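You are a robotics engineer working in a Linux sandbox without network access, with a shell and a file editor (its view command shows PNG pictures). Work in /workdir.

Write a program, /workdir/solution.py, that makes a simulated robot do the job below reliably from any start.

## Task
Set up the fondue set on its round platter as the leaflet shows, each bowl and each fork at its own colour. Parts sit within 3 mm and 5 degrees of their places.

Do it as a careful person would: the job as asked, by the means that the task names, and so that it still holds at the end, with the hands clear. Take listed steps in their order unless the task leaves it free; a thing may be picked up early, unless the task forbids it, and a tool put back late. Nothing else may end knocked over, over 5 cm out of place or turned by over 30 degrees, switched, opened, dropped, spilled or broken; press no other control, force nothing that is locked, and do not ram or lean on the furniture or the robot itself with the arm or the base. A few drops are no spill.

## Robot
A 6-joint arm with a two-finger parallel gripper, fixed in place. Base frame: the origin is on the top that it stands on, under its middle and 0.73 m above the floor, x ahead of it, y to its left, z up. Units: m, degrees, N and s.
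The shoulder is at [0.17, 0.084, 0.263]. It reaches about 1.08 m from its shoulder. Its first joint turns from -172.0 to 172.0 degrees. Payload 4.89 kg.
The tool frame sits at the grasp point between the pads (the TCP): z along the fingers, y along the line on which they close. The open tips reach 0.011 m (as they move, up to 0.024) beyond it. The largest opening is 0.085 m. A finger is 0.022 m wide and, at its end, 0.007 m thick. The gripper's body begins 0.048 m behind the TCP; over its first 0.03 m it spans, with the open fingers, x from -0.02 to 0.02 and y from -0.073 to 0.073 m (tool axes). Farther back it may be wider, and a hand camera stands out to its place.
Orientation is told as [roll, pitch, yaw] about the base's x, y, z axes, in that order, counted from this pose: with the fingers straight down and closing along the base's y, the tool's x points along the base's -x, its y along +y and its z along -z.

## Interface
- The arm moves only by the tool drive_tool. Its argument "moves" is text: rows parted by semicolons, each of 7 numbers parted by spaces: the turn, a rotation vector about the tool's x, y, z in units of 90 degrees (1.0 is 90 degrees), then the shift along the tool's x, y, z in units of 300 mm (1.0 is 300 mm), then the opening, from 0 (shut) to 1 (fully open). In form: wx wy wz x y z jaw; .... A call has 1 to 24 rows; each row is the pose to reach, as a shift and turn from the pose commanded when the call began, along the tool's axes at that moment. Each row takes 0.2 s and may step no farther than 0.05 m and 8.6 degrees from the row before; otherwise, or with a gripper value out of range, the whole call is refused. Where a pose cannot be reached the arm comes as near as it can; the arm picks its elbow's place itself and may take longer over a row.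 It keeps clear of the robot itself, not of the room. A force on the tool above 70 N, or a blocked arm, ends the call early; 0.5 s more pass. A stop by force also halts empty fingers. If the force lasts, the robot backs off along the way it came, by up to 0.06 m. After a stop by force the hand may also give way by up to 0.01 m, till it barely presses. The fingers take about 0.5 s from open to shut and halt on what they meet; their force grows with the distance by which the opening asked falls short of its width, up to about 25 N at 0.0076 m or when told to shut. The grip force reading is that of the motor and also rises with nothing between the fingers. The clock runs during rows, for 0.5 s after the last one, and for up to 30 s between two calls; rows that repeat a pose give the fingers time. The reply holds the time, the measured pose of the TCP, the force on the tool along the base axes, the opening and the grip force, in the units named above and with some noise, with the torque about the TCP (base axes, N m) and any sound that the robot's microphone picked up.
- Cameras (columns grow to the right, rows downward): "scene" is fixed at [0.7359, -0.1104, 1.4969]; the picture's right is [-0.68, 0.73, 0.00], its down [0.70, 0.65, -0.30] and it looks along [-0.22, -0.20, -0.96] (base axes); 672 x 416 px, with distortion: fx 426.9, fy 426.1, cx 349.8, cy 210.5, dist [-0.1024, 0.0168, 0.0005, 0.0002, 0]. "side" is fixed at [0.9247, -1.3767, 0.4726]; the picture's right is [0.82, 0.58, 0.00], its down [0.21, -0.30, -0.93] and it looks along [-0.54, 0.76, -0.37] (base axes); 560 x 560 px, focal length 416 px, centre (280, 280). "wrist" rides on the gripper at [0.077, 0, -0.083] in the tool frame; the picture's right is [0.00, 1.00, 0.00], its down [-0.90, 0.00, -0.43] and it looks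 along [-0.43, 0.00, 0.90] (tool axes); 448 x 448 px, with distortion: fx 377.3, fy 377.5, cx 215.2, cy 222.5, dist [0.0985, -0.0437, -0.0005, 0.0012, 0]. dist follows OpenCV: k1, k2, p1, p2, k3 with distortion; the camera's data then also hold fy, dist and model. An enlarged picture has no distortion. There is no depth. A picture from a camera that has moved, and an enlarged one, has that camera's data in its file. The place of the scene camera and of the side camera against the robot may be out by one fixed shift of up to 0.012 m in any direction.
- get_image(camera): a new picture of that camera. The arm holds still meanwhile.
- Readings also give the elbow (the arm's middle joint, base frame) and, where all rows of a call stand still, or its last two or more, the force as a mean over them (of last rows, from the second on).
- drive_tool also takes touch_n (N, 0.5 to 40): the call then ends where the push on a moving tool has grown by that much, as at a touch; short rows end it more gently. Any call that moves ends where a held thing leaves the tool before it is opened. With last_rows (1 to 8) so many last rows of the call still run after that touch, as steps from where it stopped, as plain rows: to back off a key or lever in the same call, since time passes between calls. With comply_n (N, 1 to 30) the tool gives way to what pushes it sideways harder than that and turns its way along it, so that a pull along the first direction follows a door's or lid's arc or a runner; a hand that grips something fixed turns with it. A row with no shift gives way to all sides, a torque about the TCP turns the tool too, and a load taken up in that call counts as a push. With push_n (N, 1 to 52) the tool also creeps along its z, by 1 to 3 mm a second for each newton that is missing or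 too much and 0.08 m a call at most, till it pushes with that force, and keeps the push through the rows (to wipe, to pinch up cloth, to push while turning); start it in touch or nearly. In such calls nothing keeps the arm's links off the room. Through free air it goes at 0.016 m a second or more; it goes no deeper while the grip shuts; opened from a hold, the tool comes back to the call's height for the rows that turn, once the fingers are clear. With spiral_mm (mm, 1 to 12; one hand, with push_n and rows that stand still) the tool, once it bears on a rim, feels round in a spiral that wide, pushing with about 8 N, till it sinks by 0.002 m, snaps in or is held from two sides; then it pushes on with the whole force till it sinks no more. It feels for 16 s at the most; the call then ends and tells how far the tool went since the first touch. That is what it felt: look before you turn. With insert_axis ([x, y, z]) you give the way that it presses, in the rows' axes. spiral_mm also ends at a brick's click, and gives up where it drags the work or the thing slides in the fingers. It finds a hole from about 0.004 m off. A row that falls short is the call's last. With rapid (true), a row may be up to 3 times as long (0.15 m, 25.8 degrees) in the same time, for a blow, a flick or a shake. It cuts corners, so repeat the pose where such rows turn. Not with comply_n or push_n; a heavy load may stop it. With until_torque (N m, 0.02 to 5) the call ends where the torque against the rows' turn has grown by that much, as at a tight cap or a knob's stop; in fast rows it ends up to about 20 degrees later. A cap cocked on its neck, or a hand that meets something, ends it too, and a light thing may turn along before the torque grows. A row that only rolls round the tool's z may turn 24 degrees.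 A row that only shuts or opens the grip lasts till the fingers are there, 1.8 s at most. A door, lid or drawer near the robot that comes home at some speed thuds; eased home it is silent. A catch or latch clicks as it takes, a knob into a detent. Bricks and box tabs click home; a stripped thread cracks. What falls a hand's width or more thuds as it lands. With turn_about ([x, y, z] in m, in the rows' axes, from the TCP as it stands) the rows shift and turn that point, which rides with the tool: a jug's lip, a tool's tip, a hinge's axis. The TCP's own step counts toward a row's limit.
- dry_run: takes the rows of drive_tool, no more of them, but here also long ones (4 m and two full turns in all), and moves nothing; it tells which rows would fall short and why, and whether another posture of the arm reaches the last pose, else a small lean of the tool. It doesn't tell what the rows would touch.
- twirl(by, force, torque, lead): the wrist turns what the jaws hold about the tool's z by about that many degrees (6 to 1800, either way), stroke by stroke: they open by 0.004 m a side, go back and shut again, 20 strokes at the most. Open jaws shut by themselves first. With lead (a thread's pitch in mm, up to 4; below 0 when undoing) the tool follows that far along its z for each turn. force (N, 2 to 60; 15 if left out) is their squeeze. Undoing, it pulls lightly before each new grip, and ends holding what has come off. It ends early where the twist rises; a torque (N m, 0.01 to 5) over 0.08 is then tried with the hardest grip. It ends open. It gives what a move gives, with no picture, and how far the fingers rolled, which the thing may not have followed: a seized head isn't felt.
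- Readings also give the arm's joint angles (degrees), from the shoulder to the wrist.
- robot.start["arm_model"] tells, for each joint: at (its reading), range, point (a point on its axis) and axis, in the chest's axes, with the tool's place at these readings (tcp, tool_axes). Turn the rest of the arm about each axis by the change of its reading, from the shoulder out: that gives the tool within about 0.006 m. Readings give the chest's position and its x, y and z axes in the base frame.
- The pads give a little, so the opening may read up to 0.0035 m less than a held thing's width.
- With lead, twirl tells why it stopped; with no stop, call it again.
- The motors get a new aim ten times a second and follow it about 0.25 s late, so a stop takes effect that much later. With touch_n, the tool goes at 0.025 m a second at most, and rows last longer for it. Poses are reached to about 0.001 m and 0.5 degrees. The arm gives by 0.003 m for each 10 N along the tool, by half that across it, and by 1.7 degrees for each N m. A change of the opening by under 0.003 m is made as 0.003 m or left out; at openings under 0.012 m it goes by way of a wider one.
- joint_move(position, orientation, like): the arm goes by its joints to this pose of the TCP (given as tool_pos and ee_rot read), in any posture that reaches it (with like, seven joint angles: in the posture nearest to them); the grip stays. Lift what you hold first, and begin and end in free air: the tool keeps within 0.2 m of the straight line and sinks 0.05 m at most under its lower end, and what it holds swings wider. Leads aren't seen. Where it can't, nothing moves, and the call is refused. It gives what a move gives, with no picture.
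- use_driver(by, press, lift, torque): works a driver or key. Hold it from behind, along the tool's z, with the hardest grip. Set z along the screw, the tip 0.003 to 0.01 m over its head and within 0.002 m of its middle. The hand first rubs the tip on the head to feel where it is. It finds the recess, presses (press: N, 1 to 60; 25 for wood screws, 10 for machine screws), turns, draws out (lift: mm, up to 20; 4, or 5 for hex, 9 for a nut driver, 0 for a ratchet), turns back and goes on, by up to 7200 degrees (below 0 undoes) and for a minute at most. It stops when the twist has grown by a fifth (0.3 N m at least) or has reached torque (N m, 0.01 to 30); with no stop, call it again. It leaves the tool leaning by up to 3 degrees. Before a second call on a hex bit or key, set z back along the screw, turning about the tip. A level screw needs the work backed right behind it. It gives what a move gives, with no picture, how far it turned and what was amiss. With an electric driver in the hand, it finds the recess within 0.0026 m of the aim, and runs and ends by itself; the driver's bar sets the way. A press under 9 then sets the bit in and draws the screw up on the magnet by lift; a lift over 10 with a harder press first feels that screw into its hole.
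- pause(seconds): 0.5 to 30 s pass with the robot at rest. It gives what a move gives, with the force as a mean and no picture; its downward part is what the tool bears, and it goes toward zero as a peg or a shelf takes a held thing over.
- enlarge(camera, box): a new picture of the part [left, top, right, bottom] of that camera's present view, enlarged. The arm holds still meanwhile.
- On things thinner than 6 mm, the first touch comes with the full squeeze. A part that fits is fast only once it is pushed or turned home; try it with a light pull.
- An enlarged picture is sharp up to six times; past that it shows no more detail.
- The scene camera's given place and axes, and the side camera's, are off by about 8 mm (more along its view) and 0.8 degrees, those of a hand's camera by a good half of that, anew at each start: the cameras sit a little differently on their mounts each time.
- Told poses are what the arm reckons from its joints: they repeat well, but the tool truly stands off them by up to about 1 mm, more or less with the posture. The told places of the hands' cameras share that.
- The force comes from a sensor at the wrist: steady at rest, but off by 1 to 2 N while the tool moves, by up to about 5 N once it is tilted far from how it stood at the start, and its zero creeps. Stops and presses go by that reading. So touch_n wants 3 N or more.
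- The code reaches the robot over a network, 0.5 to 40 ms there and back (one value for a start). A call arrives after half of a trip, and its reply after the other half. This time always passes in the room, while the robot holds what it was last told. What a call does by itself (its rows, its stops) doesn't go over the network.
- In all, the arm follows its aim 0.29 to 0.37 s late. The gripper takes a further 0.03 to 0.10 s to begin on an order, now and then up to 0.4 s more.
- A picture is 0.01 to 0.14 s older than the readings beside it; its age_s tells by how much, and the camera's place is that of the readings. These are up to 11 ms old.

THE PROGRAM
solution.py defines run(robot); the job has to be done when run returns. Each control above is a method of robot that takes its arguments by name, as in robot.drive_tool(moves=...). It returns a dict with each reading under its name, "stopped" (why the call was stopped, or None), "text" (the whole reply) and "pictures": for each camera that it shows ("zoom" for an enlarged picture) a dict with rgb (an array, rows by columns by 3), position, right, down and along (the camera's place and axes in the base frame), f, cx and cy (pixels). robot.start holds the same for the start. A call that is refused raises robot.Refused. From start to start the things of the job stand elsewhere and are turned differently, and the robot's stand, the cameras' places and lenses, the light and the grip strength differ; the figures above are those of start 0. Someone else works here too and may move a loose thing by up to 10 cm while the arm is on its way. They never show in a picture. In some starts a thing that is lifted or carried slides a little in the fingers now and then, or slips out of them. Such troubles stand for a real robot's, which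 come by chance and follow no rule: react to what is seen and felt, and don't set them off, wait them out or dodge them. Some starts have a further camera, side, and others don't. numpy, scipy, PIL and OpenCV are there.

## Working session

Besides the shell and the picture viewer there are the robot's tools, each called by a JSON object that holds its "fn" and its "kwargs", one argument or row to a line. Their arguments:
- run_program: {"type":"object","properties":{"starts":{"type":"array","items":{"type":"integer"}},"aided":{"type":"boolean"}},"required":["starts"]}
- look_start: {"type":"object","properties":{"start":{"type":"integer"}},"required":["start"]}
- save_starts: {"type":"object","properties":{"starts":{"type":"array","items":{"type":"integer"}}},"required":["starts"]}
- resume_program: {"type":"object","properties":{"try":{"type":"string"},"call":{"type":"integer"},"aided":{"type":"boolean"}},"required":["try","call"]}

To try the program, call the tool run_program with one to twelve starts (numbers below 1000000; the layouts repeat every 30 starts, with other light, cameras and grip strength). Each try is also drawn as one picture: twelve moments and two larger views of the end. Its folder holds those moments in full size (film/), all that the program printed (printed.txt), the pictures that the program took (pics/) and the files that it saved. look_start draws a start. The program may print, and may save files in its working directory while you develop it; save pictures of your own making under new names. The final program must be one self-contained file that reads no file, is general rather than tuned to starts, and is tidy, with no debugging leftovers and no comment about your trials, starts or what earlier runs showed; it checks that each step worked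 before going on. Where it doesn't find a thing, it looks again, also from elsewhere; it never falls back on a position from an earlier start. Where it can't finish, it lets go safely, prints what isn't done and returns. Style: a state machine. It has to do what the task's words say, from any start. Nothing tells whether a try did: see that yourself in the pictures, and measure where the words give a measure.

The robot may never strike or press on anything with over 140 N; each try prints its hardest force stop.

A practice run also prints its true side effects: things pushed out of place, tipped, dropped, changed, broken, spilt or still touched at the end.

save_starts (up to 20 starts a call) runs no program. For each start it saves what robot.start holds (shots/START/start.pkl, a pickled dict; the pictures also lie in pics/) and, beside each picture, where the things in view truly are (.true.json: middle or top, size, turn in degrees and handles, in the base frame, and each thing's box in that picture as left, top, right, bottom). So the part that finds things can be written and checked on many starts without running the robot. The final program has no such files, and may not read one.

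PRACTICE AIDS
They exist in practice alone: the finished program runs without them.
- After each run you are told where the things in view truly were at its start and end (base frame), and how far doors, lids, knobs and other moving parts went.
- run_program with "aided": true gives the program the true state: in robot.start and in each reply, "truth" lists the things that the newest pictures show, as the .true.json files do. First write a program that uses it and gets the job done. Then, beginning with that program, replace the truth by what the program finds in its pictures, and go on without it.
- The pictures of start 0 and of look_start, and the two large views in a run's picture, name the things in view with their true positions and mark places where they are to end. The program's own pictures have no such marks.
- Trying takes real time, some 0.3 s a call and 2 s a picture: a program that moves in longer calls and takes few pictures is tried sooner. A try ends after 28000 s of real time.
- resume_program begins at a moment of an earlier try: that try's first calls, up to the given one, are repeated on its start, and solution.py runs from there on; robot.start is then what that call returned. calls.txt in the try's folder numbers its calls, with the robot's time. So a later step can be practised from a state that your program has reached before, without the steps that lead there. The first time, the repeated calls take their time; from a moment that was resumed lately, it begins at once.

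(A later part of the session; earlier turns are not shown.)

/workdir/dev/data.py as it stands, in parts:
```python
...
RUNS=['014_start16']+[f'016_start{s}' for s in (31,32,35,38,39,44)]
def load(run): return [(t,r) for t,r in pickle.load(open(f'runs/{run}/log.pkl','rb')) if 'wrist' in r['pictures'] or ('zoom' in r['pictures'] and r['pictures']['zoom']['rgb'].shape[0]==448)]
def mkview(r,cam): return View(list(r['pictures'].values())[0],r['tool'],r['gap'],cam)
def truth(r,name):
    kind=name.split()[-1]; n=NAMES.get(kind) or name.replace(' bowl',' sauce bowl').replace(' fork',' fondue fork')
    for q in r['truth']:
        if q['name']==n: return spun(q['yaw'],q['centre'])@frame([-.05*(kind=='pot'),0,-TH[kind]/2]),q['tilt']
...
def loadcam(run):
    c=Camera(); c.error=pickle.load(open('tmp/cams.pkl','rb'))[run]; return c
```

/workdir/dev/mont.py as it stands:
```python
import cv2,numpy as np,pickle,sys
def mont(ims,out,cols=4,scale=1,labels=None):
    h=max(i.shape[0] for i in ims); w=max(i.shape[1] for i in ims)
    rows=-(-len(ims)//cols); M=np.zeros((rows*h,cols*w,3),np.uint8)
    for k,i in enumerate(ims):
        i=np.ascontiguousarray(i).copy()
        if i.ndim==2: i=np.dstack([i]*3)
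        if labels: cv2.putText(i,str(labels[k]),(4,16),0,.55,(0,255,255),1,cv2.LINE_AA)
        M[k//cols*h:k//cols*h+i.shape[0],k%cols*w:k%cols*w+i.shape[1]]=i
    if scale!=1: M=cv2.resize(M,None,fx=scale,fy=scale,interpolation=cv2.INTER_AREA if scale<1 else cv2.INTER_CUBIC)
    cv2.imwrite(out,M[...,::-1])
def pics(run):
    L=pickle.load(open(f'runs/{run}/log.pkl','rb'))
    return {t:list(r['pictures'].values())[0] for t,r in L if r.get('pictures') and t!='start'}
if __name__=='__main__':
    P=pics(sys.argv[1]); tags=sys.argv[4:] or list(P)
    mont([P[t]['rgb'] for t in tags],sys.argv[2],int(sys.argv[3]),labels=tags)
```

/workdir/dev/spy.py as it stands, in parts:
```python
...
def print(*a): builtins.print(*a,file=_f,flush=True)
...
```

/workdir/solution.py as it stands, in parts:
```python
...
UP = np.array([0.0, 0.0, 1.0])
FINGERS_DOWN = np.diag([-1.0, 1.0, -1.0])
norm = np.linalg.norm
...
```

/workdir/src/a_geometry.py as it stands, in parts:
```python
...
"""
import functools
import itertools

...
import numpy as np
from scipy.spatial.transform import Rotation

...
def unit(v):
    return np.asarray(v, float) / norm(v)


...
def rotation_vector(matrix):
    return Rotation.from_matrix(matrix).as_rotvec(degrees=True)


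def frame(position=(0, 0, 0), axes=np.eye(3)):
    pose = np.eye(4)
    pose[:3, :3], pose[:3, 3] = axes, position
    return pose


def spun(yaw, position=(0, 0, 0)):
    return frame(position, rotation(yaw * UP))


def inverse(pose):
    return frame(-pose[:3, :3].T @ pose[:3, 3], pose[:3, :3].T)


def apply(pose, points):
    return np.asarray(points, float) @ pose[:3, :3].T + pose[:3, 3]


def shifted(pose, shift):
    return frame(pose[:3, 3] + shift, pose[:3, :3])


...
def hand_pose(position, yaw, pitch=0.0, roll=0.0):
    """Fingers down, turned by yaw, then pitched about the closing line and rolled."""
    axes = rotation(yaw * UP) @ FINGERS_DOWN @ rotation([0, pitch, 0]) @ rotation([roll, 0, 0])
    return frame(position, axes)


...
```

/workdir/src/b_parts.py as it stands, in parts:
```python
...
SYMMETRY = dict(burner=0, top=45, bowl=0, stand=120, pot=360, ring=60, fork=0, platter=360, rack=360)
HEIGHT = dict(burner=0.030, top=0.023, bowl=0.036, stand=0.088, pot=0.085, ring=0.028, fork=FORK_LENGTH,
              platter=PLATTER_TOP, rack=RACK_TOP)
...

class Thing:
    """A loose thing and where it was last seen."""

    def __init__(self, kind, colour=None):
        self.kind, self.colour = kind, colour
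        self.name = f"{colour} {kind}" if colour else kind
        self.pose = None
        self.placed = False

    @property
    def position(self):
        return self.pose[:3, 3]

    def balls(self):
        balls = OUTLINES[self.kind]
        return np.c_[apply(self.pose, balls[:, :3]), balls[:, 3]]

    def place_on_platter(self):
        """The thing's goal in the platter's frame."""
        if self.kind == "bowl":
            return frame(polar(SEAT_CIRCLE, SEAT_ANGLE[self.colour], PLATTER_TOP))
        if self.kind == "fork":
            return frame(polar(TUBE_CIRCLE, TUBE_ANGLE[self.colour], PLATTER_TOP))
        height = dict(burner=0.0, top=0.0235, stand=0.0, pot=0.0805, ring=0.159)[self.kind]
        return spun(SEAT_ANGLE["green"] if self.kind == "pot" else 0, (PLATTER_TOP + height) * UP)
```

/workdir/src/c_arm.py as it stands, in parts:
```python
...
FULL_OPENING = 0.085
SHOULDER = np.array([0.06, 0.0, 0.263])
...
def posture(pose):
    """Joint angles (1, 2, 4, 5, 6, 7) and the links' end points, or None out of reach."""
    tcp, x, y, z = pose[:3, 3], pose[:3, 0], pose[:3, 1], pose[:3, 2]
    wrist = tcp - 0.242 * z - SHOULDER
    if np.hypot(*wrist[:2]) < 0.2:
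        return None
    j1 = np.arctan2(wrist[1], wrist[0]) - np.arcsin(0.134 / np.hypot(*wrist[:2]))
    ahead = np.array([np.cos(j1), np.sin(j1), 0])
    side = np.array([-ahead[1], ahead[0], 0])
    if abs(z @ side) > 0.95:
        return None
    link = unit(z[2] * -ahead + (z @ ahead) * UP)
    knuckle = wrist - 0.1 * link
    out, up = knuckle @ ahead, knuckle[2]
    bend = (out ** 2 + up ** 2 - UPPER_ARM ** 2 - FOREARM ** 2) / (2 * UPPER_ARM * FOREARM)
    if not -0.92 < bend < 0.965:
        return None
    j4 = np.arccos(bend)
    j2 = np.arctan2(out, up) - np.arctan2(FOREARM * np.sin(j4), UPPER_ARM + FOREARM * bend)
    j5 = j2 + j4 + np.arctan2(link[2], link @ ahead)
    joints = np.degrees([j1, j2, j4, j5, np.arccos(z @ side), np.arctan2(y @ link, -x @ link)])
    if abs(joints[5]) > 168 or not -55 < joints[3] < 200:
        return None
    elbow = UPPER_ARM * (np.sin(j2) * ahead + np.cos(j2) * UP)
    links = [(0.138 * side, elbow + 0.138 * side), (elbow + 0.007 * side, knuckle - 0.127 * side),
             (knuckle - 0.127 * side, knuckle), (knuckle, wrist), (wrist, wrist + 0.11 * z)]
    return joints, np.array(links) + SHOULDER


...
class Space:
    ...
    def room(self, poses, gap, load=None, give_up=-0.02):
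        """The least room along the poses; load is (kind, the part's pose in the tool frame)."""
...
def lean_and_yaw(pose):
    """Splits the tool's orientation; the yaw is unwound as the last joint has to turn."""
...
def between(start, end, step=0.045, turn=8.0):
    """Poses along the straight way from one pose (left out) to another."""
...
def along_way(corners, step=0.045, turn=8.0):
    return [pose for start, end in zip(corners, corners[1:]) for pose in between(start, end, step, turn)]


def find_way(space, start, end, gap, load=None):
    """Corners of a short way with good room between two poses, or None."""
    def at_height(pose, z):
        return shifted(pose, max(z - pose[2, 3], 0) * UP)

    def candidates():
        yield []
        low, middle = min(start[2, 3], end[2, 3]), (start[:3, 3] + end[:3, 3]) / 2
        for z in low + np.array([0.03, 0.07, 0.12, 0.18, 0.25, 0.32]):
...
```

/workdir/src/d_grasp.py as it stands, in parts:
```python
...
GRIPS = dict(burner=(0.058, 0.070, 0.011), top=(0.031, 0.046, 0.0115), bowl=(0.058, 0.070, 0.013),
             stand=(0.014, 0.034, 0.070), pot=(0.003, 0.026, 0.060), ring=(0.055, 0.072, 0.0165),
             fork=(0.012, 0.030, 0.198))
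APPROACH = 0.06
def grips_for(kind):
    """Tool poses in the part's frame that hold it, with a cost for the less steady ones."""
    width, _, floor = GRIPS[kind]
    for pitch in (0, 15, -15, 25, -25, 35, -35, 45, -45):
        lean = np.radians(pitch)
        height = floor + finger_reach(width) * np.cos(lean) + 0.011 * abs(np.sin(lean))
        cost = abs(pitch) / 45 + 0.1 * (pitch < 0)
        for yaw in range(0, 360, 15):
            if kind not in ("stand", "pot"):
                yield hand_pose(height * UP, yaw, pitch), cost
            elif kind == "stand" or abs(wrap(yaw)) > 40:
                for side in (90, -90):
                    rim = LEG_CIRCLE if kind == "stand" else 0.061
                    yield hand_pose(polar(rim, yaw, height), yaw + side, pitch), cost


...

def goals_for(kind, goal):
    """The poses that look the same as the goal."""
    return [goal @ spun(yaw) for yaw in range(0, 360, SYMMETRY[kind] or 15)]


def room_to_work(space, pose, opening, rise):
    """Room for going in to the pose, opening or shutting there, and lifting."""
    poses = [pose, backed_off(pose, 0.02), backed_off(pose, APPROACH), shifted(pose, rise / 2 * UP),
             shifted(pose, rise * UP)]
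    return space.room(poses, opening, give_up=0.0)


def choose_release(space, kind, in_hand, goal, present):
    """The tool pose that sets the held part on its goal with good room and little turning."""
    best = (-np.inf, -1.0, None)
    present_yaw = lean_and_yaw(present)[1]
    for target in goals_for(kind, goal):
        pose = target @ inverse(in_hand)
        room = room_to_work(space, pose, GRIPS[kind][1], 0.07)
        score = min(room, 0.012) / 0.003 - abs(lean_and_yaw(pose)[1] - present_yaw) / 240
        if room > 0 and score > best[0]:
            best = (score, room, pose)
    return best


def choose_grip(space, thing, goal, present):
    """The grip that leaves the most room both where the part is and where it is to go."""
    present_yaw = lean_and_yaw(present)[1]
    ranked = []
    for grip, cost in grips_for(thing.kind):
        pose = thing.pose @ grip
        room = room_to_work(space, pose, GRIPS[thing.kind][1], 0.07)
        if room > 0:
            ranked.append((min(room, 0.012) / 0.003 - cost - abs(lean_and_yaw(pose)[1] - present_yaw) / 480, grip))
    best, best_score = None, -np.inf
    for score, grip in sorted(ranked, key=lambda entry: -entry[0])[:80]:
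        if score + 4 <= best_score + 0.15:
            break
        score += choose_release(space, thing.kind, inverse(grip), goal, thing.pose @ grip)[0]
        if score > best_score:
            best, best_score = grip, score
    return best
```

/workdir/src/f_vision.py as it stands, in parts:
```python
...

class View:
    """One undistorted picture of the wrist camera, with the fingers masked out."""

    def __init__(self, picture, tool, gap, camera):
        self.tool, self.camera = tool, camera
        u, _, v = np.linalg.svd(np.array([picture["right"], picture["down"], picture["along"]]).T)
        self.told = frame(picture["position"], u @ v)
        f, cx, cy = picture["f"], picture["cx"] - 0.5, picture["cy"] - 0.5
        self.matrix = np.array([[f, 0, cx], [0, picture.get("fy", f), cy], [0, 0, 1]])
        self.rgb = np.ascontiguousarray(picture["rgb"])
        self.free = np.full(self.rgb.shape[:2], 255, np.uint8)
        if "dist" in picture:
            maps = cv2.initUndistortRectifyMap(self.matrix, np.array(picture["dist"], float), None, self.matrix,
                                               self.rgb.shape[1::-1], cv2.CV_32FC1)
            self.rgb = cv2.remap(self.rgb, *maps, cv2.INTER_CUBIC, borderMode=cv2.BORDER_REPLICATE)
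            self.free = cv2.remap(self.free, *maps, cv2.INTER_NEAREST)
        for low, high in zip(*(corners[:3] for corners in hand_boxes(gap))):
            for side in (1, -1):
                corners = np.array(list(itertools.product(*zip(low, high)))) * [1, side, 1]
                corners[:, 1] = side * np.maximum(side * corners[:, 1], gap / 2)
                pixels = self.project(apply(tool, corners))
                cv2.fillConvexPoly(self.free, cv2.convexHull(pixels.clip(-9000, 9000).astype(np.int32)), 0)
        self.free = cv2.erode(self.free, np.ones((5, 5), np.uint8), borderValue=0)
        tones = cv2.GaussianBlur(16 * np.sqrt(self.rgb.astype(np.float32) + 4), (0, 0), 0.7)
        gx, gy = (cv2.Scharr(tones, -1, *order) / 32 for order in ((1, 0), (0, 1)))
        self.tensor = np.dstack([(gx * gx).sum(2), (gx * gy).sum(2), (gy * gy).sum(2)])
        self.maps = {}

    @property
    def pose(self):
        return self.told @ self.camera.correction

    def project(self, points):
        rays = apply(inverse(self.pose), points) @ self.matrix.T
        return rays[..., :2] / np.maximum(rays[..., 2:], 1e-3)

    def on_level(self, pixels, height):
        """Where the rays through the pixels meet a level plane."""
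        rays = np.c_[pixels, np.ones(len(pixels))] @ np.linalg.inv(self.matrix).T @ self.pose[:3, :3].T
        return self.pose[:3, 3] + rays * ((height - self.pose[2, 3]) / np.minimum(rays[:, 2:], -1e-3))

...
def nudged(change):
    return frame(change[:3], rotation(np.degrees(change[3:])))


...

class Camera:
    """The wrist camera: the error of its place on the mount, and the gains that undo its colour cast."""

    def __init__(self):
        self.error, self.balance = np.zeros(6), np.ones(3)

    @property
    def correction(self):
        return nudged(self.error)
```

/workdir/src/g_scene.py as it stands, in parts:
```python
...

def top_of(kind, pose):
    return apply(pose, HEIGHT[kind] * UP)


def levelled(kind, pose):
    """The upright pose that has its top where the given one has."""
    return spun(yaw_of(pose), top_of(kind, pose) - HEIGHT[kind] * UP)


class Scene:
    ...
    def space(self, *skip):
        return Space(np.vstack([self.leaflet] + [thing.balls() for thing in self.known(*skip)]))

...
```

```bash
cd /workdir; python3 - <<'E'
import re
s=open('src/c_arm.py').read()
a=s.index('def find_way'); 
s=s[:a]+'''def detours(start, end):
    """Corners to put between two poses, from the shortest way to ever wider ones."""
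    def at_height(pose, z):
        return shifted(pose, max(z - pose[2, 3], 0) * UP)

    yield []
    low, middle = min(start[2, 3], end[2, 3]), (start[:3, 3] + end[:3, 3]) / 2
    for z in low + np.array([0.015, 0.035, 0.07, 0.12, 0.18, 0.25, 0.32]):
        above_start, above_end = at_height(start, z), at_height(end, z)
        yield [above_start, above_end]
        halfway = between(above_start, above_end, 0.01)
        for out in (0.07, 0.15):
            yield [above_start, shifted(halfway[len(halfway) // 2], [out, 0, 0]), above_end]
    random = np.random.default_rng(0)
    for _ in range(120):
        z = low + random.uniform(0.02, 0.32)
        via = [*(middle[:2] + random.normal([0.06, 0], 0.1)), z]
        yield [at_height(start, z * random.integers(2)), frame(via, start[:3, :3]),
               frame(via, end[:3, :3]), at_height(end, z * random.integers(2))]


def find_way(space, start, end, gap, load=None):
    """Corners of a short way between two poses, or None. Only near its ends may it be tight."""
    ends = [(pose[:3, 3], max(space.room([pose], gap, load), -0.03)) for pose in (start, end)]
    if ends[1][1] < 0:
        return None
    for wanted in (0.014, 0.004):
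        for vias in detours(start, end):
            corners = [start]
            for pose in vias + [end]:
                if not np.allclose(pose, corners[-1], atol=1e-4):
                    corners.append(pose)
            if all(space.room([pose], gap, load)
                   >= min(wanted, *(room - 0.002 + 15 * wanted * norm(pose[:3, 3] - at) for at, room in ends))
                   for pose in along_way(corners, 0.015, 5.0)):
                return corners[1:]
    return None


# ------------------------------------------------------------------ driving the arm

class Setback(Exception):
    """A step did not go as planned."""


class Arm:
    """Drives the tool by absolute poses and keeps track of the pose last commanded."""

    def __init__(self, robot):
        self.robot = robot
        self.read(robot.start)
        self.aim = self.pose
        self.opening = min(self.gap, FULL_OPENING)

    def read(self, reply):
        axes = Rotation.from_euler("xyz", reply["ee_rot"], degrees=True).as_matrix() @ FINGERS_DOWN
        self.pose = frame(reply["tool_pos"], axes)
        self.gap = reply["finger_gap"]

    def drive(self, poses, **options):
        """Runs through the poses, one to a row; tells whether a touch ended it early."""
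        while poses:
            back = inverse(self.aim)
            batch = list(itertools.takewhile(lambda pose: np.trace(back[:3, :3] @ pose[:3, :3]) > -0.9, poses[:24]))
            poses = poses[len(batch):]
            rows = [[*rotation_vector(step[:3, :3]) / 90, *step[:3, 3] / 0.3, self.opening / FULL_OPENING]
                    for step in (back @ pose for pose in batch)]
            moves = ";".join(" ".join(f"{value:.5f}" for value in row) for row in rows)
            reply = self.robot.drive_tool(moves=moves, **options)
            self.read(reply)
            stopped = reply["stopped"]
            if stopped and "row's line" in stopped:
                line = batch[-1][:3, 3] - self.aim[:3, 3]
                done = (self.pose[:3, 3] - self.aim[:3, 3]) @ line / (line @ line + 1e-12)
                self.aim = shifted(self.aim, done * line)
                return True
            if stopped or "out of reach" in reply["text"] or norm(batch[-1][:3, 3] - self.pose[:3, 3]) > 0.015:
                self.aim = self.pose
                raise Setback(stopped or "the arm fell short")
            self.aim = batch[-1]
        return False

    def move(self, *corners, step=0.045, turn=8.0, rest=2, **options):
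        poses = along_way([self.aim, *corners], step, turn) or [self.aim]
        return self.drive(poses + poses[-1:] * rest, **options)

    def shift(self, shift, step=0.02):
        self.move(shifted(self.aim, shift), step=step)

    def feel(self, pose, force=3.0, step=0.003):
        """Creeps toward the pose; tells whether it met something on the way."""
        return self.move(pose, step=step, rest=0, touch_n=force)

    def set_opening(self, opening):
        self.opening = float(np.clip(opening, 0, FULL_OPENING))
        self.drive([self.aim] * 3)
'''
s=s.replace("if not -0.92 < bend < 0.965:","if not -0.92 < bend < 0.95:")
open('src/c_arm.py','w').write(s)
E
grep -h "STOP\|KEY\|SOUND\|FAILED\|MOVED\|NO GRIP" runs/016_start*/trace.txt | cut -c1-260; grep -h -A8 "^ring" runs/016_start3[12]/trace.txt | cut -c1-200
```

```text
   KEY 1 joints allow a turn about the tool's z of [200.0, -140.0]
   KEY 2 taken 
   KEY 9 the upper arm leant on something, up to 7 N 
   KEY 32 stopped in row 5 the force on the tool changed by as much as was asked; the commanded pose now li
   KEY 58 stopped in row 8 the force on the tool changed by as much as was asked; the commanded pose now li
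   KEY 71 5.96 times; it has an f, cx and cy of its own 
   STOP 72 top_side stopped in row 7: the held thing left the tool; the commanded pose is now the measured one [0.1, 0.3, -0.1] [0.2654, -0.4704, 0.1539] 0.0
   KEY 72 stopped in row 7 the held thing left the tool; the commanded pose is now the measured one
FAILED top RuntimeError('lost')
   KEY 106 stopped in row 6 the force on the tool changed by as much as was asked; the commanded pose now li
   KEY 176 out of reach, approached as far as the arm can row 17 (row 17: joint 3 at its end (1 is at the shoulder); short by 0.014 m and 
   KEY 212 4.87 times; it has an f, cx and cy of its own 
   KEY 234 4.34 times; it has an f, cx and cy of its own 
   KEY 256 stopped in row 24 the force on the tool changed by as much as was asked; the commanded pose now li
   KEY 325 heard thud
   KEY 1 joints allow a turn about the tool's z of [200.0, -140.0]
   KEY 2 taken 
   KEY 9 the upper arm leant on something, up to 7 N 
   KEY 10 the upper arm leant on something, up to 6 N 
   KEY 12 the upper arm leant on something, up to 5 N 
   KEY 38 stopped in row 8 the force on the tool changed by as much as was asked; the commanded pose now li
   KEY 49 stopped in row 5 the force on the tool changed by as much as was asked; the commanded pose now li
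   KEY 88 6.91 times; it has an f, cx and cy of its own 
   KEY 110 stopped in row 6 the force on the tool changed by as much as was asked; the commanded pose now li
   KEY 196 out of reach, approached as far as the arm can row 17 (row 17: joint 3 at its end (1 is at the shoulder); short by 0.014 m and 
   KEY 232 4.79 times; it has an f, cx and cy of its own 
   KEY 237 stopped in row 7 the force on the tool changed by as much as was asked; the commanded pose now li
   KEY 254 4.06 times; it has an f, cx and cy of its own 
   KEY 276 stopped in row 24 the force on the tool changed by as much as was asked; the commanded pose now li
   KEY 345 heard thud
   KEY 1 joints allow a turn about the tool's z of [200.0, -140.0]
   KEY 2 taken 
   KEY 38 stopped in row 7 the force on the tool changed by as much as was asked; the commanded pose now li
   KEY 49 stopped in row 5 the force on the tool changed by as much as was asked; the commanded pose now li
   KEY 74 stopped in row 4 the force on the tool changed by as much as was asked; the commanded pose now li
   KEY 87 6.36 times; it has an f, cx and cy of its own 
   KEY 109 stopped in row 8 the force on the tool changed by as much as was asked; the commanded pose now li
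   KEY 177 stopped in row 6 the force on the tool changed by as much as was asked; the commanded pose now li
   KEY 195 out of reach, approached as far as the arm can row 17 (row 17: joint 3 at its end (1 is at the shoulder); short by 0.014 m and 
   KEY 214 stopped in row 2 the force on the tool changed by as much as was asked; the commanded pose now li
   KEY 231 4.83 times; it has an f, cx and cy of its own 
   KEY 253 3.86 times; it has an f, cx and cy of its own 
   KEY 258 stopped in row 12 the force on the tool changed by as much as was asked; the commanded pose now li
   KEY 275 stopped in row 24 the force on the tool changed by as much as was asked; the commanded pose now li
   KEY 1 joints allow a turn about the tool's z of [200.0, -140.0]
   KEY 2 taken 
   KEY 9 the upper arm leant on something, up to 7 N 
   KEY 34 6.15 times; it has an f, cx and cy of its own 
   KEY 39 stopped in row 8 the force on the tool changed by as much as was asked; the commanded pose now li
   KEY 50 stopped in row 5 the force on the tool changed by as much as was asked; the commanded pose now li
   KEY 89 5.54 times; it has an f, cx and cy of its own 
   KEY 94 stopped in row 6 the force on the tool changed by as much as was asked; the commanded pose now li
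   STOP 105 blue bowl_at stopped in row 7: the held thing left the tool; the commanded pose is now the measured one [-0.7, 0.6, -0.6] [0.4969, -0.0186, 0.0917] 0.0346
   KEY 105 stopped in row 7 the held thing left the tool; the commanded pose is now the measured one
FAILED blue bowl RuntimeError('lost')
   KEY 192 out of reach, approached as far as the arm can row 17 (row 17: joint 3 at its end (1 is at the shoulder); short by 0.014 m and 
   KEY 211 stopped in row 4 the force on the tool changed by as much as was asked; the commanded pose now li
   KEY 228 4.24 times; it has an f, cx and cy of its own 
   KEY 233 stopped in row 2 the force on the tool changed by as much as was asked; the commanded pose now li
   KEY 250 3.39 times; it has an f, cx and cy of its own 
   KEY 273 heard thud
   SOUND 290 thud
   SOUND 307 thud
   KEY 323 stopped in row 24 the force on the tool changed by as much as was asked; the commanded pose now li
   KEY 1 joints allow a turn about the tool's z of [200.0, -140.0]
   KEY 2 taken 
   KEY 3 the upper arm leant on something, up to 5 N 
   KEY 38 stopped in row 7 the force on the tool changed by as much as was asked; the commanded pose now li
   KEY 49 stopped in row 5 the force on the tool changed by as much as was asked; the commanded pose now li
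   KEY 74 stopped in row 8 the force on the tool changed by as much as was asked; the commanded pose now li
   KEY 87 6.59 times; it has an f, cx and cy of its own 
   STOP 156 red bowl_lifted stopped in row 4: the held thing left the tool; the commanded pose is now the measured one [0.6, 0.9, -0.2] [0.4215, -0.1628, 0.1241] 0.0
   KEY 156 stopped in row 4 the held thing left the tool; the commanded pose is now the measured one
FAILED red bowl RuntimeError('lost')
   KEY 190 out of reach, approached as far as the arm can row 17 (row 17: joint 3 at its end (1 is at the shoulder); short by 0.015 m and 
   KEY 226 4.91 times; it has an f, cx and cy of its own 
   KEY 249 3.89 times; it has an f, cx and cy of its own 
   KEY 271 stopped in row 24 the force on the tool changed by as much as was asked; the commanded pose now li
   KEY 289 heard thud
   SOUND 340 thud, thud
   KEY 1 joints allow a turn about the tool's z of [200.0, -140.0]
   KEY 2 taken 
   KEY 38 stopped in row 8 the force on the tool changed by as much as was asked; the commanded pose now li
   KEY 49 stopped in row 5 the force on the tool changed by as much as was asked; the commanded pose now li
   KEY 74 stopped in row 7 the force on the tool changed by as much as was asked; the commanded pose now li
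   KEY 87 7.09 times; it has an f, cx and cy of its own 
   KEY 109 stopped in row 6 the force on the tool changed by as much as was asked; the commanded pose now li
   KEY 194 out of reach, approached as far as the arm can row 17 (row 17: joint 3 at its end (1 is at the shoulder); short by 0.013 m and 
   KEY 230 4.63 times; it has an f, cx and cy of its own 
   KEY 252 4.00 times; it has an f, cx and cy of its own 
   STOP 268 green fork_at stopped in row 6: the held thing left the tool; the commanded pose is now the measured one [-0.5, 0.8, -0.3] [0.3807, -0.2513, 0.3037] 0.0
FAILED green fork RuntimeError('lost')
   KEY 285 stopped in row 24 the force on the tool changed by as much as was asked; the commanded pose now li
ring lean,yaw [array([-13.,  -7.,   0.]), np.float64(-64.0)] cpu 0.1
  before t=317.5 gap 0.072 F [0.  0.  1.1] T [0.05, 0.04, 0.01] c [0.369, -0.926, 0.022] yaw 71.0 tilt 0 inhand [ 5.5  0.2 23.2]
  shut t=319.1 gap 0.0561 F [-0.06  0.01  1.3 ] T [0.08, 0.01, 0.0] c [0.369, -0.926, 0.022] yaw 71.0 tilt 0 inhand [ 5.6  0.2 23.5]
  lifted t=321.1 gap 0.0561 F [ 0.09 -0.12 -0.09] T [0.08, 0.01, -0.01] c [0.37, -0.926, 0.072] yaw 71.0 tilt 0 inhand [ 5.2  1.2 23.2]
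   KEY 234 4.34 times; it has an f, cx and cy of its own 
  release [array([-11., -11.,   0.]), np.float64(-45.0)] 0.014
  over t=325.6 gap 0.0561 F [-0.2  0.  -0.1] T [0.03, -0.01, -0.02] c [0.268, -0.471, 0.266] yaw 90.0 tilt 0 inhand [ 4.9  0.3 23.3]
  down t=328.9 gap 0.0561 F [0.  0.4 0.1] T [-0.02, 0.04, -0.03] c [0.266, -0.47, 0.2] yaw 90.0 tilt 0 inhand [ 6.  -0.3 23. ]
  height off 4.7 True
--
ring lean,yaw [array([-15.,  -3.,   0.]), np.float64(-80.0)] cpu 0.1
  before t=328.6 gap 0.0724 F [-0.3 -0.2  0.5] T [0.04, 0.0, 0.03] c [0.384, -0.917, 0.022] yaw 160.0 tilt 0 inhand [ 5.7  0.2 22.8]
  shut t=330.1 gap 0.058 F [-0.42 -0.26  0.75] T [0.11, -0.07, 0.04] c [0.384, -0.917, 0.022] yaw 160.0 tilt 0 inhand [ 5.9  0.2 23. ]
  lifted t=332.2 gap 0.058 F [-0.24 -0.24 -1.21] T [0.05, -0.04, 0.0] c [0.384, -0.917, 0.072] yaw 160.0 tilt 0 inhand [ 6.2  0.1 22.9]
   KEY 254 4.06 times; it has an f, cx and cy of its own 
  release [array([-15.,   1.,   0.]), np.float64(-94.0)] 0.014
  over t=335.5 gap 0.058 F [ 0.7 -0.6 -1.3] T [0.07, 0.11, -0.04] c [0.254, -0.482, 0.266] yaw 146.0 tilt 0 inhand [ 5.6 -0.3 22.9]
  down t=339.1 gap 0.058 F [0.  0.  1.6] T [0.0, 0.06, 0.0] c [0.254, -0.482, 0.195] yaw 146.0 tilt 0 inhand [ 6.3 -0.2 22.9]
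  height off -0.3 True
```

```bash
cd /workdir; cat runs/017_start44/trace.txt | cut -c1-230 | head -60; cat tmp/s2.py; cat tmp/wb.py
```

```text
   KEY 1 taken 
  green fork rack t=334.8 gap 0.0258 F [-0.9  -1.36 -0.37] T [0.17, -0.11, -0.01] off [-37.9 178.1 101. ] yaw 90.0 tilt 1 size [0.012, 0.012, 0.23] inhand [199.1 179.6  75.3]
  green fork shut t=343.1 gap 0.0122 F [-0.89  0.27  0.6 ] T [-0.06, -0.24, 0.01] off [-37.9 178.1 101. ] yaw 90.0 tilt 1 size [0.012, 0.012, 0.23] inhand [ -0.1   0.1 106.3]
   KEY 9 5.61 times; it has an f, cx and cy of its own 
  green fork lifted t=345.4 gap 0.0119 F [-0.77 -0.05 -0.33] T [-0.02, -0.11, -0.01] off [-37.9 178.1 176. ] yaw 79.0 tilt 1 size [0.012, 0.012, 0.23] inhand [ -0.4  -0.3 105.7]
  release (array([ 0.157444  ,  0.20588423, -0.        ]), np.float64(-1.0000000000000213))
  green fork low t=347.3 gap 0.0119 F [-0.8  0.2  0.1] T [-0.04, -0.13, -0.01] off [ -0.9   0.1 182. ] yaw 77.0 tilt 1 size [0.012, 0.012, 0.23] inhand [  0.1   0.5 106. ]
  green fork in False t=352.4 gap 0.0119 F [-0.9  0.1  0.2] T [-0.03, -0.14, 0.01] off [  0.1   0.1 117. ] yaw 76.0 tilt 1 size [0.012, 0.012, 0.23] inhand [ -0.9   0.5 105.7]
  shift [-3.79939638  0.06630014  0.01383487]
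  green fork side t=353.8 gap 0.0119 F [0.05 0.83 0.24] T [0.01, -0.22, 0.0] off [ -1.9   0.1 117. ] yaw 75.0 tilt 0 size [0.012, 0.012, 0.23] inhand [ -2.8  -0.2 105.7]
   KEY 15 stopped in row 5 the force on the tool changed by as much as was asked; the commanded pose now li
  green fork down True t=355.3 gap 0.0119 F [-0.3  0.3  0.3] T [0.01, -0.14, 0.0] off [ -1.9   0.1 115. ] yaw 75.0 tilt 0 size [0.012, 0.012, 0.23] inhand [ -3.   -0.3 105.9]
  green fork open 0.011 t=357.2 gap 0.016 F [-0.54 -0.08  0.33] T [0.04, -0.09, -0.01] off [ -1.9   0.1 115. ] yaw 73.0 tilt 1 size [0.012, 0.012, 0.23] inhand [ -3.   -0.3 105.8]
  green fork open 0.015 t=359.0 gap 0.0143 F [-0.52 -0.1   0.21] T [0.02, -0.07, -0.02] off [ -5.9   1.1 115. ] yaw 73.0 tilt 3 size [0.012, 0.012, 0.23] inhand [  1.    0.6 105.7]
  green fork open 0.026 t=360.4 gap 0.0265 F [-0.51 -0.1   0.24] T [-0.04, -0.11, 0.0] off [ -5.9   1.1 115. ] yaw 73.0 tilt 3 size [0.012, 0.012, 0.23] inhand [  1.    0.6 105.7]
  green fork later t=361.9 gap 0.0265 F [-0.9  0.1 -0.3] T [-0.03, -0.15, -0.02] off [ -5.9   1.1 115. ] yaw 73.0 tilt 3 size [0.012, 0.012, 0.23] inhand [  0.8   0.9 155.7]
  red fork rack t=363.1 gap 0.0265 F [-0.94 -0.17 -0.49] T [-0.01, -0.17, -0.01] off [179.7 254.3 101. ] yaw 89.0 tilt 1 size [0.012, 0.012, 0.23] inhand [ 38.  257.1 171.2]
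  red fork shut t=369.7 gap 0.0122 F [-0.83  0.49  0.68] T [-0.02, -0.15, 0.02] off [179.7 254.3 101. ] yaw 89.0 tilt 1 size [0.012, 0.012, 0.23] inhand [ -0.6   0.4 106.9]
  red fork lifted t=371.9 gap 0.0122 F [-0.76  0.16 -0.38] T [0.0, -0.08, 0.0] off [179.7 254.3 176. ] yaw 89.0 tilt 1 size [0.012, 0.012, 0.23] inhand [ -0.8   0.5 107.1]
  release (array([-0.25373088,  0.41092452,  0.        ]), np.float64(-1.0000000000000142))
  red fork low t=374.2 gap 0.0122 F [-0.5  0.  -0.6] T [0.02, -0.09, 0.0] off [ -1.3  -0.7 184. ] yaw 88.0 tilt 1 size [0.012, 0.012, 0.23] inhand [ -0.6  -0.1 106.7]
  red fork in False t=379.3 gap 0.0122 F [-1.1  0.  -0.3] T [0.0, -0.17, 0.02] off [ -0.3   0.3 119. ] yaw 88.0 tilt 1 size [0.012, 0.012, 0.23] inhand [ -1.2   0.5 106.8]
  shift [-4.49920016  0.07860651  0.03192085]
  red fork side t=380.9 gap 0.0122 F [-0.09  0.3   0.27] T [0.16, -0.26, 0.0] off [ -3.3   0.3 119. ] yaw 88.0 tilt 0 size [0.012, 0.012, 0.23] inhand [ -2.6   0.3 106.6]
   KEY 34 stopped in row 7 the force on the tool changed by as much as was asked; the commanded pose now li
  red fork down True t=382.8 gap 0.0122 F [-0.9  0.4  0.1] T [0.05, -0.21, 0.02] off [ -3.3   0.3 115. ] yaw 88.0 tilt 0 size [0.012, 0.012, 0.23] inhand [ -2.9   0.5 106.7]
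  red fork open 0.011 t=384.7 gap 0.0122 F [-0.98  0.19  0.09] T [-0.03, -0.17, 0.01] off [ -3.3   0.3 115. ] yaw 88.0 tilt 0 size [0.012, 0.012, 0.23] inhand [ -3.    0.3 106.7]
  red fork open 0.015 t=385.9 gap 0.015 F [-1.01  0.07 -0.04] T [0.0, -0.18, 0.02] off [ -3.3   0.3 115. ] yaw 88.0 tilt 0 size [0.012, 0.012, 0.23] inhand [ -3.    0.3 106.6]
  red fork open 0.026 t=387.4 gap 0.0258 F [-0.97  0.1  -0.04] T [0.01, -0.15, 0.02] off [ -3.3   0.3 115. ] yaw 88.0 tilt 0 size [0.012, 0.012, 0.23] inhand [ -3.    0.3 106.6]
  green fork later t=388.8 gap 0.0258 F [-0.8  0.  -0.2] T [-0.02, -0.13, -0.01] off [ -5.9   1.1 115. ] yaw 73.0 tilt 3 size [0.012, 0.012, 0.23] inhand [-218.2    1.6  154.9]
  red fork later t=388.8 gap 0.0258 F [-0.8  0.  -0.2] T [-0.02, -0.13, -0.01] off [ -3.3   0.3 115. ] yaw 88.0 tilt 0 size [0.012, 0.012, 0.23] inhand [ -3.2   0.5 156.8]
  white fork rack t=390.0 gap 0.0258 F [-0.6  -0.03 -0.31] T [-0.03, -0.07, -0.01] off [ 74.2 485.7 101. ] yaw 90.0 tilt 1 size [0.012, 0.012, 0.23] inhand [-180.6  298.6  168.5]
  white fork shut t=397.0 gap 0.0122 F [-0.5   0.01 -0.14] T [-0.01, -0.08, 0.02] off [ 74.2 485.7 101. ] yaw 90.0 tilt 1 size [0.012, 0.012, 0.23] inhand [ -0.4   0.3 106.7]
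  white fork lifted t=399.2 gap 0.0122 F [-0.97  0.06 -0.31] T [0.03, -0.18, -0.01] off [ 74.2 485.7 176. ] yaw 90.0 tilt 1 size [0.012, 0.012, 0.23] inhand [ -0.7   0.  106.4]
  release (array([-0.0021999 ,  0.36896146,  0.        ]), np.float64(-1.0000000000000142))
  white fork low t=403.4 gap 0.0122 F [-0.2  0.2 -0.2] T [-0.02, -0.05, 0.02] off [ -1.8  -0.3 182. ] yaw 89.0 tilt 1 size [0.012, 0.012, 0.23] inhand [ -0.5  -0.2 106.8]
  white fork in True t=404.9 gap 0.0122 F [-0.4 -0.5  0.3] T [0.05, -0.09, 0.0] off [ -1.8  -0.3 175. ] yaw 89.0 tilt 1 size [0.012, 0.012, 0.23] inhand [ -0.4   0.1 106.8]
MISSED
  green fork wait t=405.9 gap 0.0122 F [-1.4  0.2 -0.3] T [-0.04, -0.21, -0.01] off [ -5.9   1.1 115. ] yaw 73.0 tilt 3 size [0.012, 0.012, 0.23] inhand [-105.7  190.1  180.1]
  red fork wait t=405.9 gap 0.0122 F [-1.4  0.2 -0.3] T [-0.04, -0.21, -0.01] off [ -3.3   0.3 115. ] yaw 88.0 tilt 0 size [0.012, 0.012, 0.23] inhand [109.3 189.  182. ]
  green fork wait t=405.9 gap 0.0122 F [-1.4  0.2 -0.3] T [-0.04, -0.21, -0.01] off [ -5.9   1.1 115. ] yaw 73.0 tilt 3 size [0.012, 0.012, 0.23] inhand [-105.7  190.1  180.1]
  red fork wait t=405.9 gap 0.0122 F [-1.4  0.2 -0.3] T [-0.04, -0.21, -0.01] off [ -3.3   0.3 115. ] yaw 88.0 tilt 0 size [0.012, 0.012, 0.23] inhand [109.3 189.  182. ]
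  green fork wait t=405.9 gap 0.0122 F [-1.4  0.2 -0.3] T [-0.04, -0.21, -0.01] off [ -5.9   1.1 115. ] yaw 73.0 tilt 3 size [0.012, 0.012, 0.23] inhand [-105.7  190.1  180.1]
  red fork wait t=405.9 gap 0.0122 F [-1.4  0.2 -0.3] T [-0.04, -0.21, -0.01] off [ -3.3   0.3 115. ] yaw 88.0 tilt 0 size [0.012, 0.012, 0.23] inhand [109.3 189.  182. ]
  green fork wait t=405.9 gap 0.0122 F [-1.4  0.2 -0.3] T [-0.04, -0.21, -0.01] off [ -5.9   1.1 115. ] yaw 73.0 tilt 3 size [0.012, 0.012, 0.23] inhand [-105.7  190.1  180.1]
  red fork wait t=405.9 gap 0.0122 F [-1.4  0.2 -0.3] T [-0.04, -0.21, -0.01] off [ -3.3   0.3 115. ] yaw 88.0 tilt 0 size [0.012, 0.012, 0.23] inhand [109.3 189.  182. ]
exec(open('dev/data.py').read())
ims=[];lab=[]
for n in('burner','white bowl'):
  for run in RUNS:
    L=load(run); cam=loadcam(run); out=[]
    for tag,r in L:
        if tag.endswith(('tray','dragged')) or tag=='2_overview' or tag.endswith(n+'_hover'):
            T,tl=truth(r,n); v=mkview(r,cam); top=top_of(n.split()[-1],T)
            P=np.vstack([circle(rr,int(rr/.0004)+1,top-.004*UP) for rr in np.arange(0,.019,.002)]); px,s=v.sight(P)
            if s.mean()<.9: continue
            g=v.rgb.astype(np.float32).mean(2); x=v.sample(g,px); 
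            hp=v.sample(cv2.GaussianBlur(g,(0,0),.0007*v.scale(top))-cv2.GaussianBlur(g,(0,0),.002*v.scale(top)),px)
            out.append(f'{tag.split("_")[-1][:2]} {x.max()/np.median(x):.2f} {np.median(abs(hp))/np.median(x)*100:.1f} {hp.max()/np.median(abs(hp)):.0f}')
            if tag in('8_tray',) or tag.endswith('hover') and len(out)<6 and run!=RUNS[0] and not any(l==(n,run) for l in lab):
                u=v.project(top); h=.04*v.scale(top); M=np.array([[h/64,0,u[0]-h],[0,h/64,u[1]-h]])
                ims.append(cv2.warpAffine(v.rgb,M,(128,128),flags=cv2.INTER_CUBIC|cv2.WARP_INVERSE_MAP)); lab.append((n,run) if tag.endswith('hover') else 0)
    print(n,run,' | '.join(out))
mont(ims,'tmp/a.png',12)
exec(open('dev/data.py').read())
hs=lambda c: cv2.cvtColor(np.float32([[c]])/255,cv2.COLOR_RGB2HSV)[0,0]
for run in RUNS:
    cam=loadcam(run); W=[];Tb=[];Lf=[]
    for tag,r in load(run):
        if tag.endswith(('overview','calib','platter')):
            v=mkview(r,cam); T=truth(r,'platter')[0]
            for out,p in((W,apply(T,circle(.012,12,polar(SEAT_CIRCLE,210,.024)))),(Tb,circle(.17,40,T[:3,3])),(Lf,apply(frame(T[:3,3]),circle(.03,12,[-.26,.0,0])))):
                px,s=v.sight(p); out+=list(v.sample(v.rgb,px)[s])
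    W=np.array(W,float); ok=W.max(1)<250; w=np.median(W[ok],0); g=w.mean()/w; t=np.median(Tb,0); l=np.median(Lf,0)
    print(run,ok.sum(),len(W),w,'table',hs(t),hs(t*g),'leaf',hs(l),hs(l*g))
for s in range(30):
    st=pickle.load(open(f'shots/{s}/start.pkl','rb')); print(np.round(st['tool_pos'],2),np.round(st['ee_rot']),round(st['joint angles'][0]),end=' | ')
```

```bash
cd /workdir; cat > tmp/r1.py <<'E'
exec(open('dev/data.py').read())
def view(target,dist,yaw,pitch=25.5):
    T=hand_pose([0,0,0],yaw,pitch); R=T[:3,:3]
    return shifted(T,np.array(target)-dist*R@[-.431,0,.9024]-R@[.077,0,-.083])
P=view([.35,-.78,.05],.55,-70,10)
for d in (0,.01,.02,.03,.04,.05):
    w=P[:3,3]-.242*P[:3,2]-SHOULDER
    q=posture(shifted(P,-d*unit(w))); print(d,q and q[0])
st=pickle.load(open('shots/0/start.pkl','rb')); print(st.keys()); print({k:v for k,v in st['pictures']['wrist'].items() if k!='rgb'})
r=load('017_start44'); print([t for t,_ in r]); print({k:v for k,v in r[3][1]['pictures'].get('zoom',{}).items() if k!='rgb'})
E
python3 tmp/r1.py; grep -c detours src/c_arm.py
```

```text
0 None
0.01 None
0.02 None
0.03 [-79.71  43.18  23.97  57.29  91.68  -9.56]
0.04 [-79.82  40.2   30.04  60.38  91.7   -9.68]
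0.05 [-79.94  37.72  35.09  62.95  91.72  -9.79]
dict_keys(['stopped', 'text', 'time_s', 'tool_pos', 'ee_rot', 'force', 'torque', 'finger_gap', 'gripper_force', 'joint angles', 'elbow', 'chest position', 'chest axes', 'pictures', 'arm_model'])
{'position': array([ 0.45, -0.38,  0.41]), 'right': array([-0.,  1.,  0.]), 'down': array([0.9 , 0.  , 0.43]), 'along': array([ 0.43,  0.  , -0.9 ]), 'f': 377.3, 'cx': 215.2, 'cy': 222.5, 'fy': 377.5, 'dist': array([ 0.1 , -0.04, -0.  ,  0.  ,  0.  ]), 'model': 'radial', 'age_s': 0.031}
['1_first', '4_green fork_hover', '8_green fork_lifted', '9_green fork_zoom', '11_green fork_low', '12_green fork_zoomlow', '20_green fork_done', '23_red fork_hover', '27_red fork_lifted', '28_red fork_zoom', '30_red fork_low', '31_red fork_zoomlow', '39_red fork_done', '42_white fork_hover', '46_white fork_lifted', '47_white fork_zoom', '49_white fork_low', '50_white fork_zoomlow', '54_wait', '56_wait', '58_wait', '60_wait']
{'position': array([ 0.3 , -0.25,  0.39]), 'right': array([0., 1., 0.]), 'down': array([ 0.9 , -0.  ,  0.43]), 'along': array([ 0.43, -0.  , -0.9 ]), 'f': 2115.9, 'cx': 225.0, 'cy': 605.2, 'age_s': 0.074}
2
```

```bash
cd /workdir; python3 - <<'E'
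def sub(f,a,b):
    s=open(f).read(); assert s.count(a)==1,(f,a,s.count(a)); open(f,'w').write(s.replace(a,b))
sub('src/c_arm.py',"< bend < 0.95:","< bend < 0.965:")
sub('src/a_geometry.py',"import functools\n","import enum\nimport functools\n")
sub('src/a_geometry.py',"from scipy.spatial","from scipy.optimize import linear_sum_assignment\nfrom scipy.spatial")
sub('src/b_parts.py',"""        self.pose = None
        self.placed = False
""","""        self.pose = None
        self.placed = False
        self.in_doubt = True
        self.looks = self.tries = 0
""")
sub('src/b_parts.py',"""    def balls(self):""","""    @property
    def middle(self):
        return middle_of(self.kind, self.pose)

    def balls(self):""")
sub('src/b_parts.py',"""class Thing:""","""def top_of(kind, pose):
    return apply(pose, HEIGHT[kind] * UP)


def middle_of(kind, pose):
    return apply(pose, HEIGHT[kind] / 2 * UP)


class Thing:""")
sub('src/d_grasp.py',"fork=(0.012, 0.030, 0.198))","fork=(0.012, 0.027, 0.198))")
sub('src/d_grasp.py',"""        for yaw in range(0, 360, 15):
            if kind not in""","""        for yaw in (90, 270) if kind == "fork" else range(0, 360, 15):
            if kind not in""")
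s=open('src/d_grasp.py').read(); a=s.index('def goals_for'); b=s.index('def room_to_work'); c=s.index('def choose_release'); d=s.index('def choose_grip')
s=s[:a]+s[b:c]+'''def choose_release(space, kind, in_hand, goal, present):
    """Of the turns that leave the goal the same, the one with good room and little turning: score and turn."""
    best = (-np.inf, None)
    present_yaw = lean_and_yaw(present)[1]
    for turn in range(0, 360, SYMMETRY[kind] or 15):
        pose = goal @ spun(turn) @ inverse(in_hand)
        room = room_to_work(space, pose, GRIPS[kind][1], 0.07)
        score = min(room, 0.012) / 0.003 - abs(lean_and_yaw(pose)[1] - present_yaw) / 240
        if room > 0 and score > best[0]:
            best = (score, turn)
    return best


'''+s[d:]
open('src/d_grasp.py','w').write(s)
sub('src/f_vision.py','''    def __init__(self, picture, tool, gap, camera):
        self.tool, self.camera = tool, camera
        u, _, v = np.linalg.svd(np.array([picture["right"], picture["down"], picture["along"]]).T)
        self.told = frame(picture["position"], u @ v)
''','''    def __init__(self, picture, gap, camera):
        self.camera, self.told = camera, told_pose(picture)
        self.tool = self.told @ inverse(camera.mount)
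''')
sub('src/f_vision.py',"self.project(apply(tool, corners))","self.project(apply(self.tool, corners))")
s=open('src/f_vision.py').read(); a=s.index('class Camera:'); s=s[:a].rstrip()+'\n'
s=s.replace('class View:','''def told_pose(picture):
    u, _, v = np.linalg.svd(np.array([picture["right"], picture["down"], picture["along"]]).T)
    return frame(picture["position"], u @ v)


class Camera:
    """The wrist camera: its told place on the tool, that place's error, and the gains that undo its colour cast."""

    def __init__(self, mount):
        self.mount, self.error, self.balance = mount, np.zeros(6), np.ones(3)

    def viewpoint(self, target, distance, yaw, pitch):
        """The tool pose from which the target is in the middle of the picture."""
        pose = hand_pose((0, 0, 0), yaw, pitch)
        return shifted(pose, target - apply(pose @ self.mount, distance * UP))


class View:''').replace("self.told @ self.camera.correction","self.told @ nudged(self.camera.error)")
open('src/f_vision.py','w').write(s)
sub('dev/data.py',"def mkview(r,cam): return View(list(r['pictures'].values())[0],r['tool'],r['gap'],cam)","""def mkview(r,cam):
    p=list(r['pictures'].values())[0]
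    if cam.mount is None: cam.mount=inverse(r['tool'])@told_pose(p)
    return View(p,r['gap'],cam)""")
sub('dev/data.py',"c=Camera(); c.error","c=Camera(None); c.error")
E
cat > tmp/m1.py <<'E'
exec(open('dev/data.py').read())
for run in RUNS[:4]:
    M=np.array([(inverse(r['tool'])@told_pose(list(r['pictures'].values())[0])) for t,r in load(run)])
    print(run,M[:,:3,3].mean(0)*1000,M[:,:3,3].std(0)*1000,np.std([rotation_vector(M[0,:3,:3].T@m[:3,:3]) for m in M],0),loadcam(run).error[:3]*1000,np.degrees(loadcam(run).error[3:]))
for s in range(6):
    st=pickle.load(open(f'shots/{s}/start.pkl','rb')); A=Arm(type('R',(),{'start':st})); M=inverse(A.pose)@told_pose(st['pictures']['wrist']); print(M[:3,3]*1000,M[:3,2]*100,st['pictures']['wrist']['f'])
print([t for t,_ in load(RUNS[1])])
E
python3 tmp/m1.py
```

```text
014_start16 [ 77.12   0.33 -83.17] [0.42 0.48 0.24] [0.04 0.04 0.03] [-2.64  2.87 -6.81] [-0.02 -0.03 -0.28]
016_start31 [ 76.58   0.41 -83.25] [0.42 0.47 0.22] [0.03 0.04 0.03] [ 1.64 -6.    4.77] [-0.26 -0.16 -0.03]
016_start32 [ 76.43  -0.02 -83.25] [0.53 0.62 0.23] [0.05 0.06 0.04] [-1.88  1.24 -1.71] [ 0.11 -0.08 -0.18]
016_start35 [ 77.03  -0.   -82.6 ] [0.51 0.62 0.24] [0.04 0.04 0.03] [ -3.17  -3.   -11.41] [ 0.48  0.12 -0.31]
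[ 76.9   -0.57 -82.9 ] [-43.1    0.06  90.24] 377.3
[ 76.2    0.71 -83.3 ] [-43.04  -0.01  90.26] 377.3
[ 76.7    0.85 -83.3 ] [-42.89  -0.03  90.34] 377.3
[ 77.1   0.6 -82.7] [-43.17   0.06  90.2 ] 377.3
[ 77.5   0.7 -83. ] [-42.96  -0.02  90.3 ] 377.3
[ 76.2   0.6 -83.2] [-43.14   0.07  90.21] 377.3
['2_overview', '4_overview', '6_tray', '8_tray', '11_calib', '14_calib', '17_calib', '20_calib', '24_calib', '28_rack', '30_rack', '38_dragged', '40_platter', '42_platter', '44_platter', '47_burner_hover', '50_burner_at', '53_burner_lifted', '55_burner_over', '57_burner_low', '61_burner_done', '64_top_hover', '67_top_at', '70_top_lifted', '73_top_over', '78_blue bowl_hover', '81_blue bowl_at', '84_blue bowl_lifted', '86_blue bowl_over', '88_blue bowl_low', '92_blue bowl_done', '95_yellow bowl_hover', '98_yellow bowl_at', '101_yellow bowl_lifted', '103_yellow bowl_over', '105_yellow bowl_low', '109_yellow bowl_done', '112_white bowl_hover', '115_white bowl_at', '118_white bowl_lifted', '120_white bowl_over', '122_white bowl_low', '126_white bowl_done', '130_red bowl_hover', '133_red bowl_at', '136_red bowl_lifted', '139_red bowl_over', '141_red bowl_low', '145_red bowl_done', '148_green bowl_hover', '151_green bowl_at', '154_green bowl_lifted', '156_green bowl_over', '158_green bowl_low', '162_green bowl_done', '165_rack', '167_rack', '175_dragged', '177_mat', '179_stand_view', '181_stand_view', '184_stand_hover', '187_stand_at', '190_stand_lifted', '192_stand_over', '194_stand_low', '198_stand_done', '200_pot_view', '202_pot_view', '205_pot_hover', '208_pot_at', '211_pot_lifted', '214_pot_over', '216_pot_low', '220_pot_done', '222_ring_view', '224_ring_view', '227_ring_hover', '230_ring_at', '233_ring_lifted', '236_ring_over', '238_ring_low', '242_ring_done', '245_green fork_hover',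 '248_green fork_at', '251_green fork_lifted', '253_green fork_over', '255_green fork_low', '259_green fork_done', '262_red fork_hover', '265_red fork_at', '268_red fork_lifted', '270_red fork_over', '272_red fork_low', '276_red fork_done', '279_white fork_hover', '282_white fork_at', '285_white fork_lifted', '287_white fork_over', '289_white fork_low', '293_white fork_done', '296_blue fork_hover', '299_blue fork_at', '302_blue fork_lifted', '304_blue fork_over', '306_blue fork_low', '310_blue fork_done', '313_yellow fork_hover', '316_yellow fork_at', '319_yellow fork_lifted', '321_yellow fork_over', '323_yellow fork_low', '327_yellow fork_done']
```

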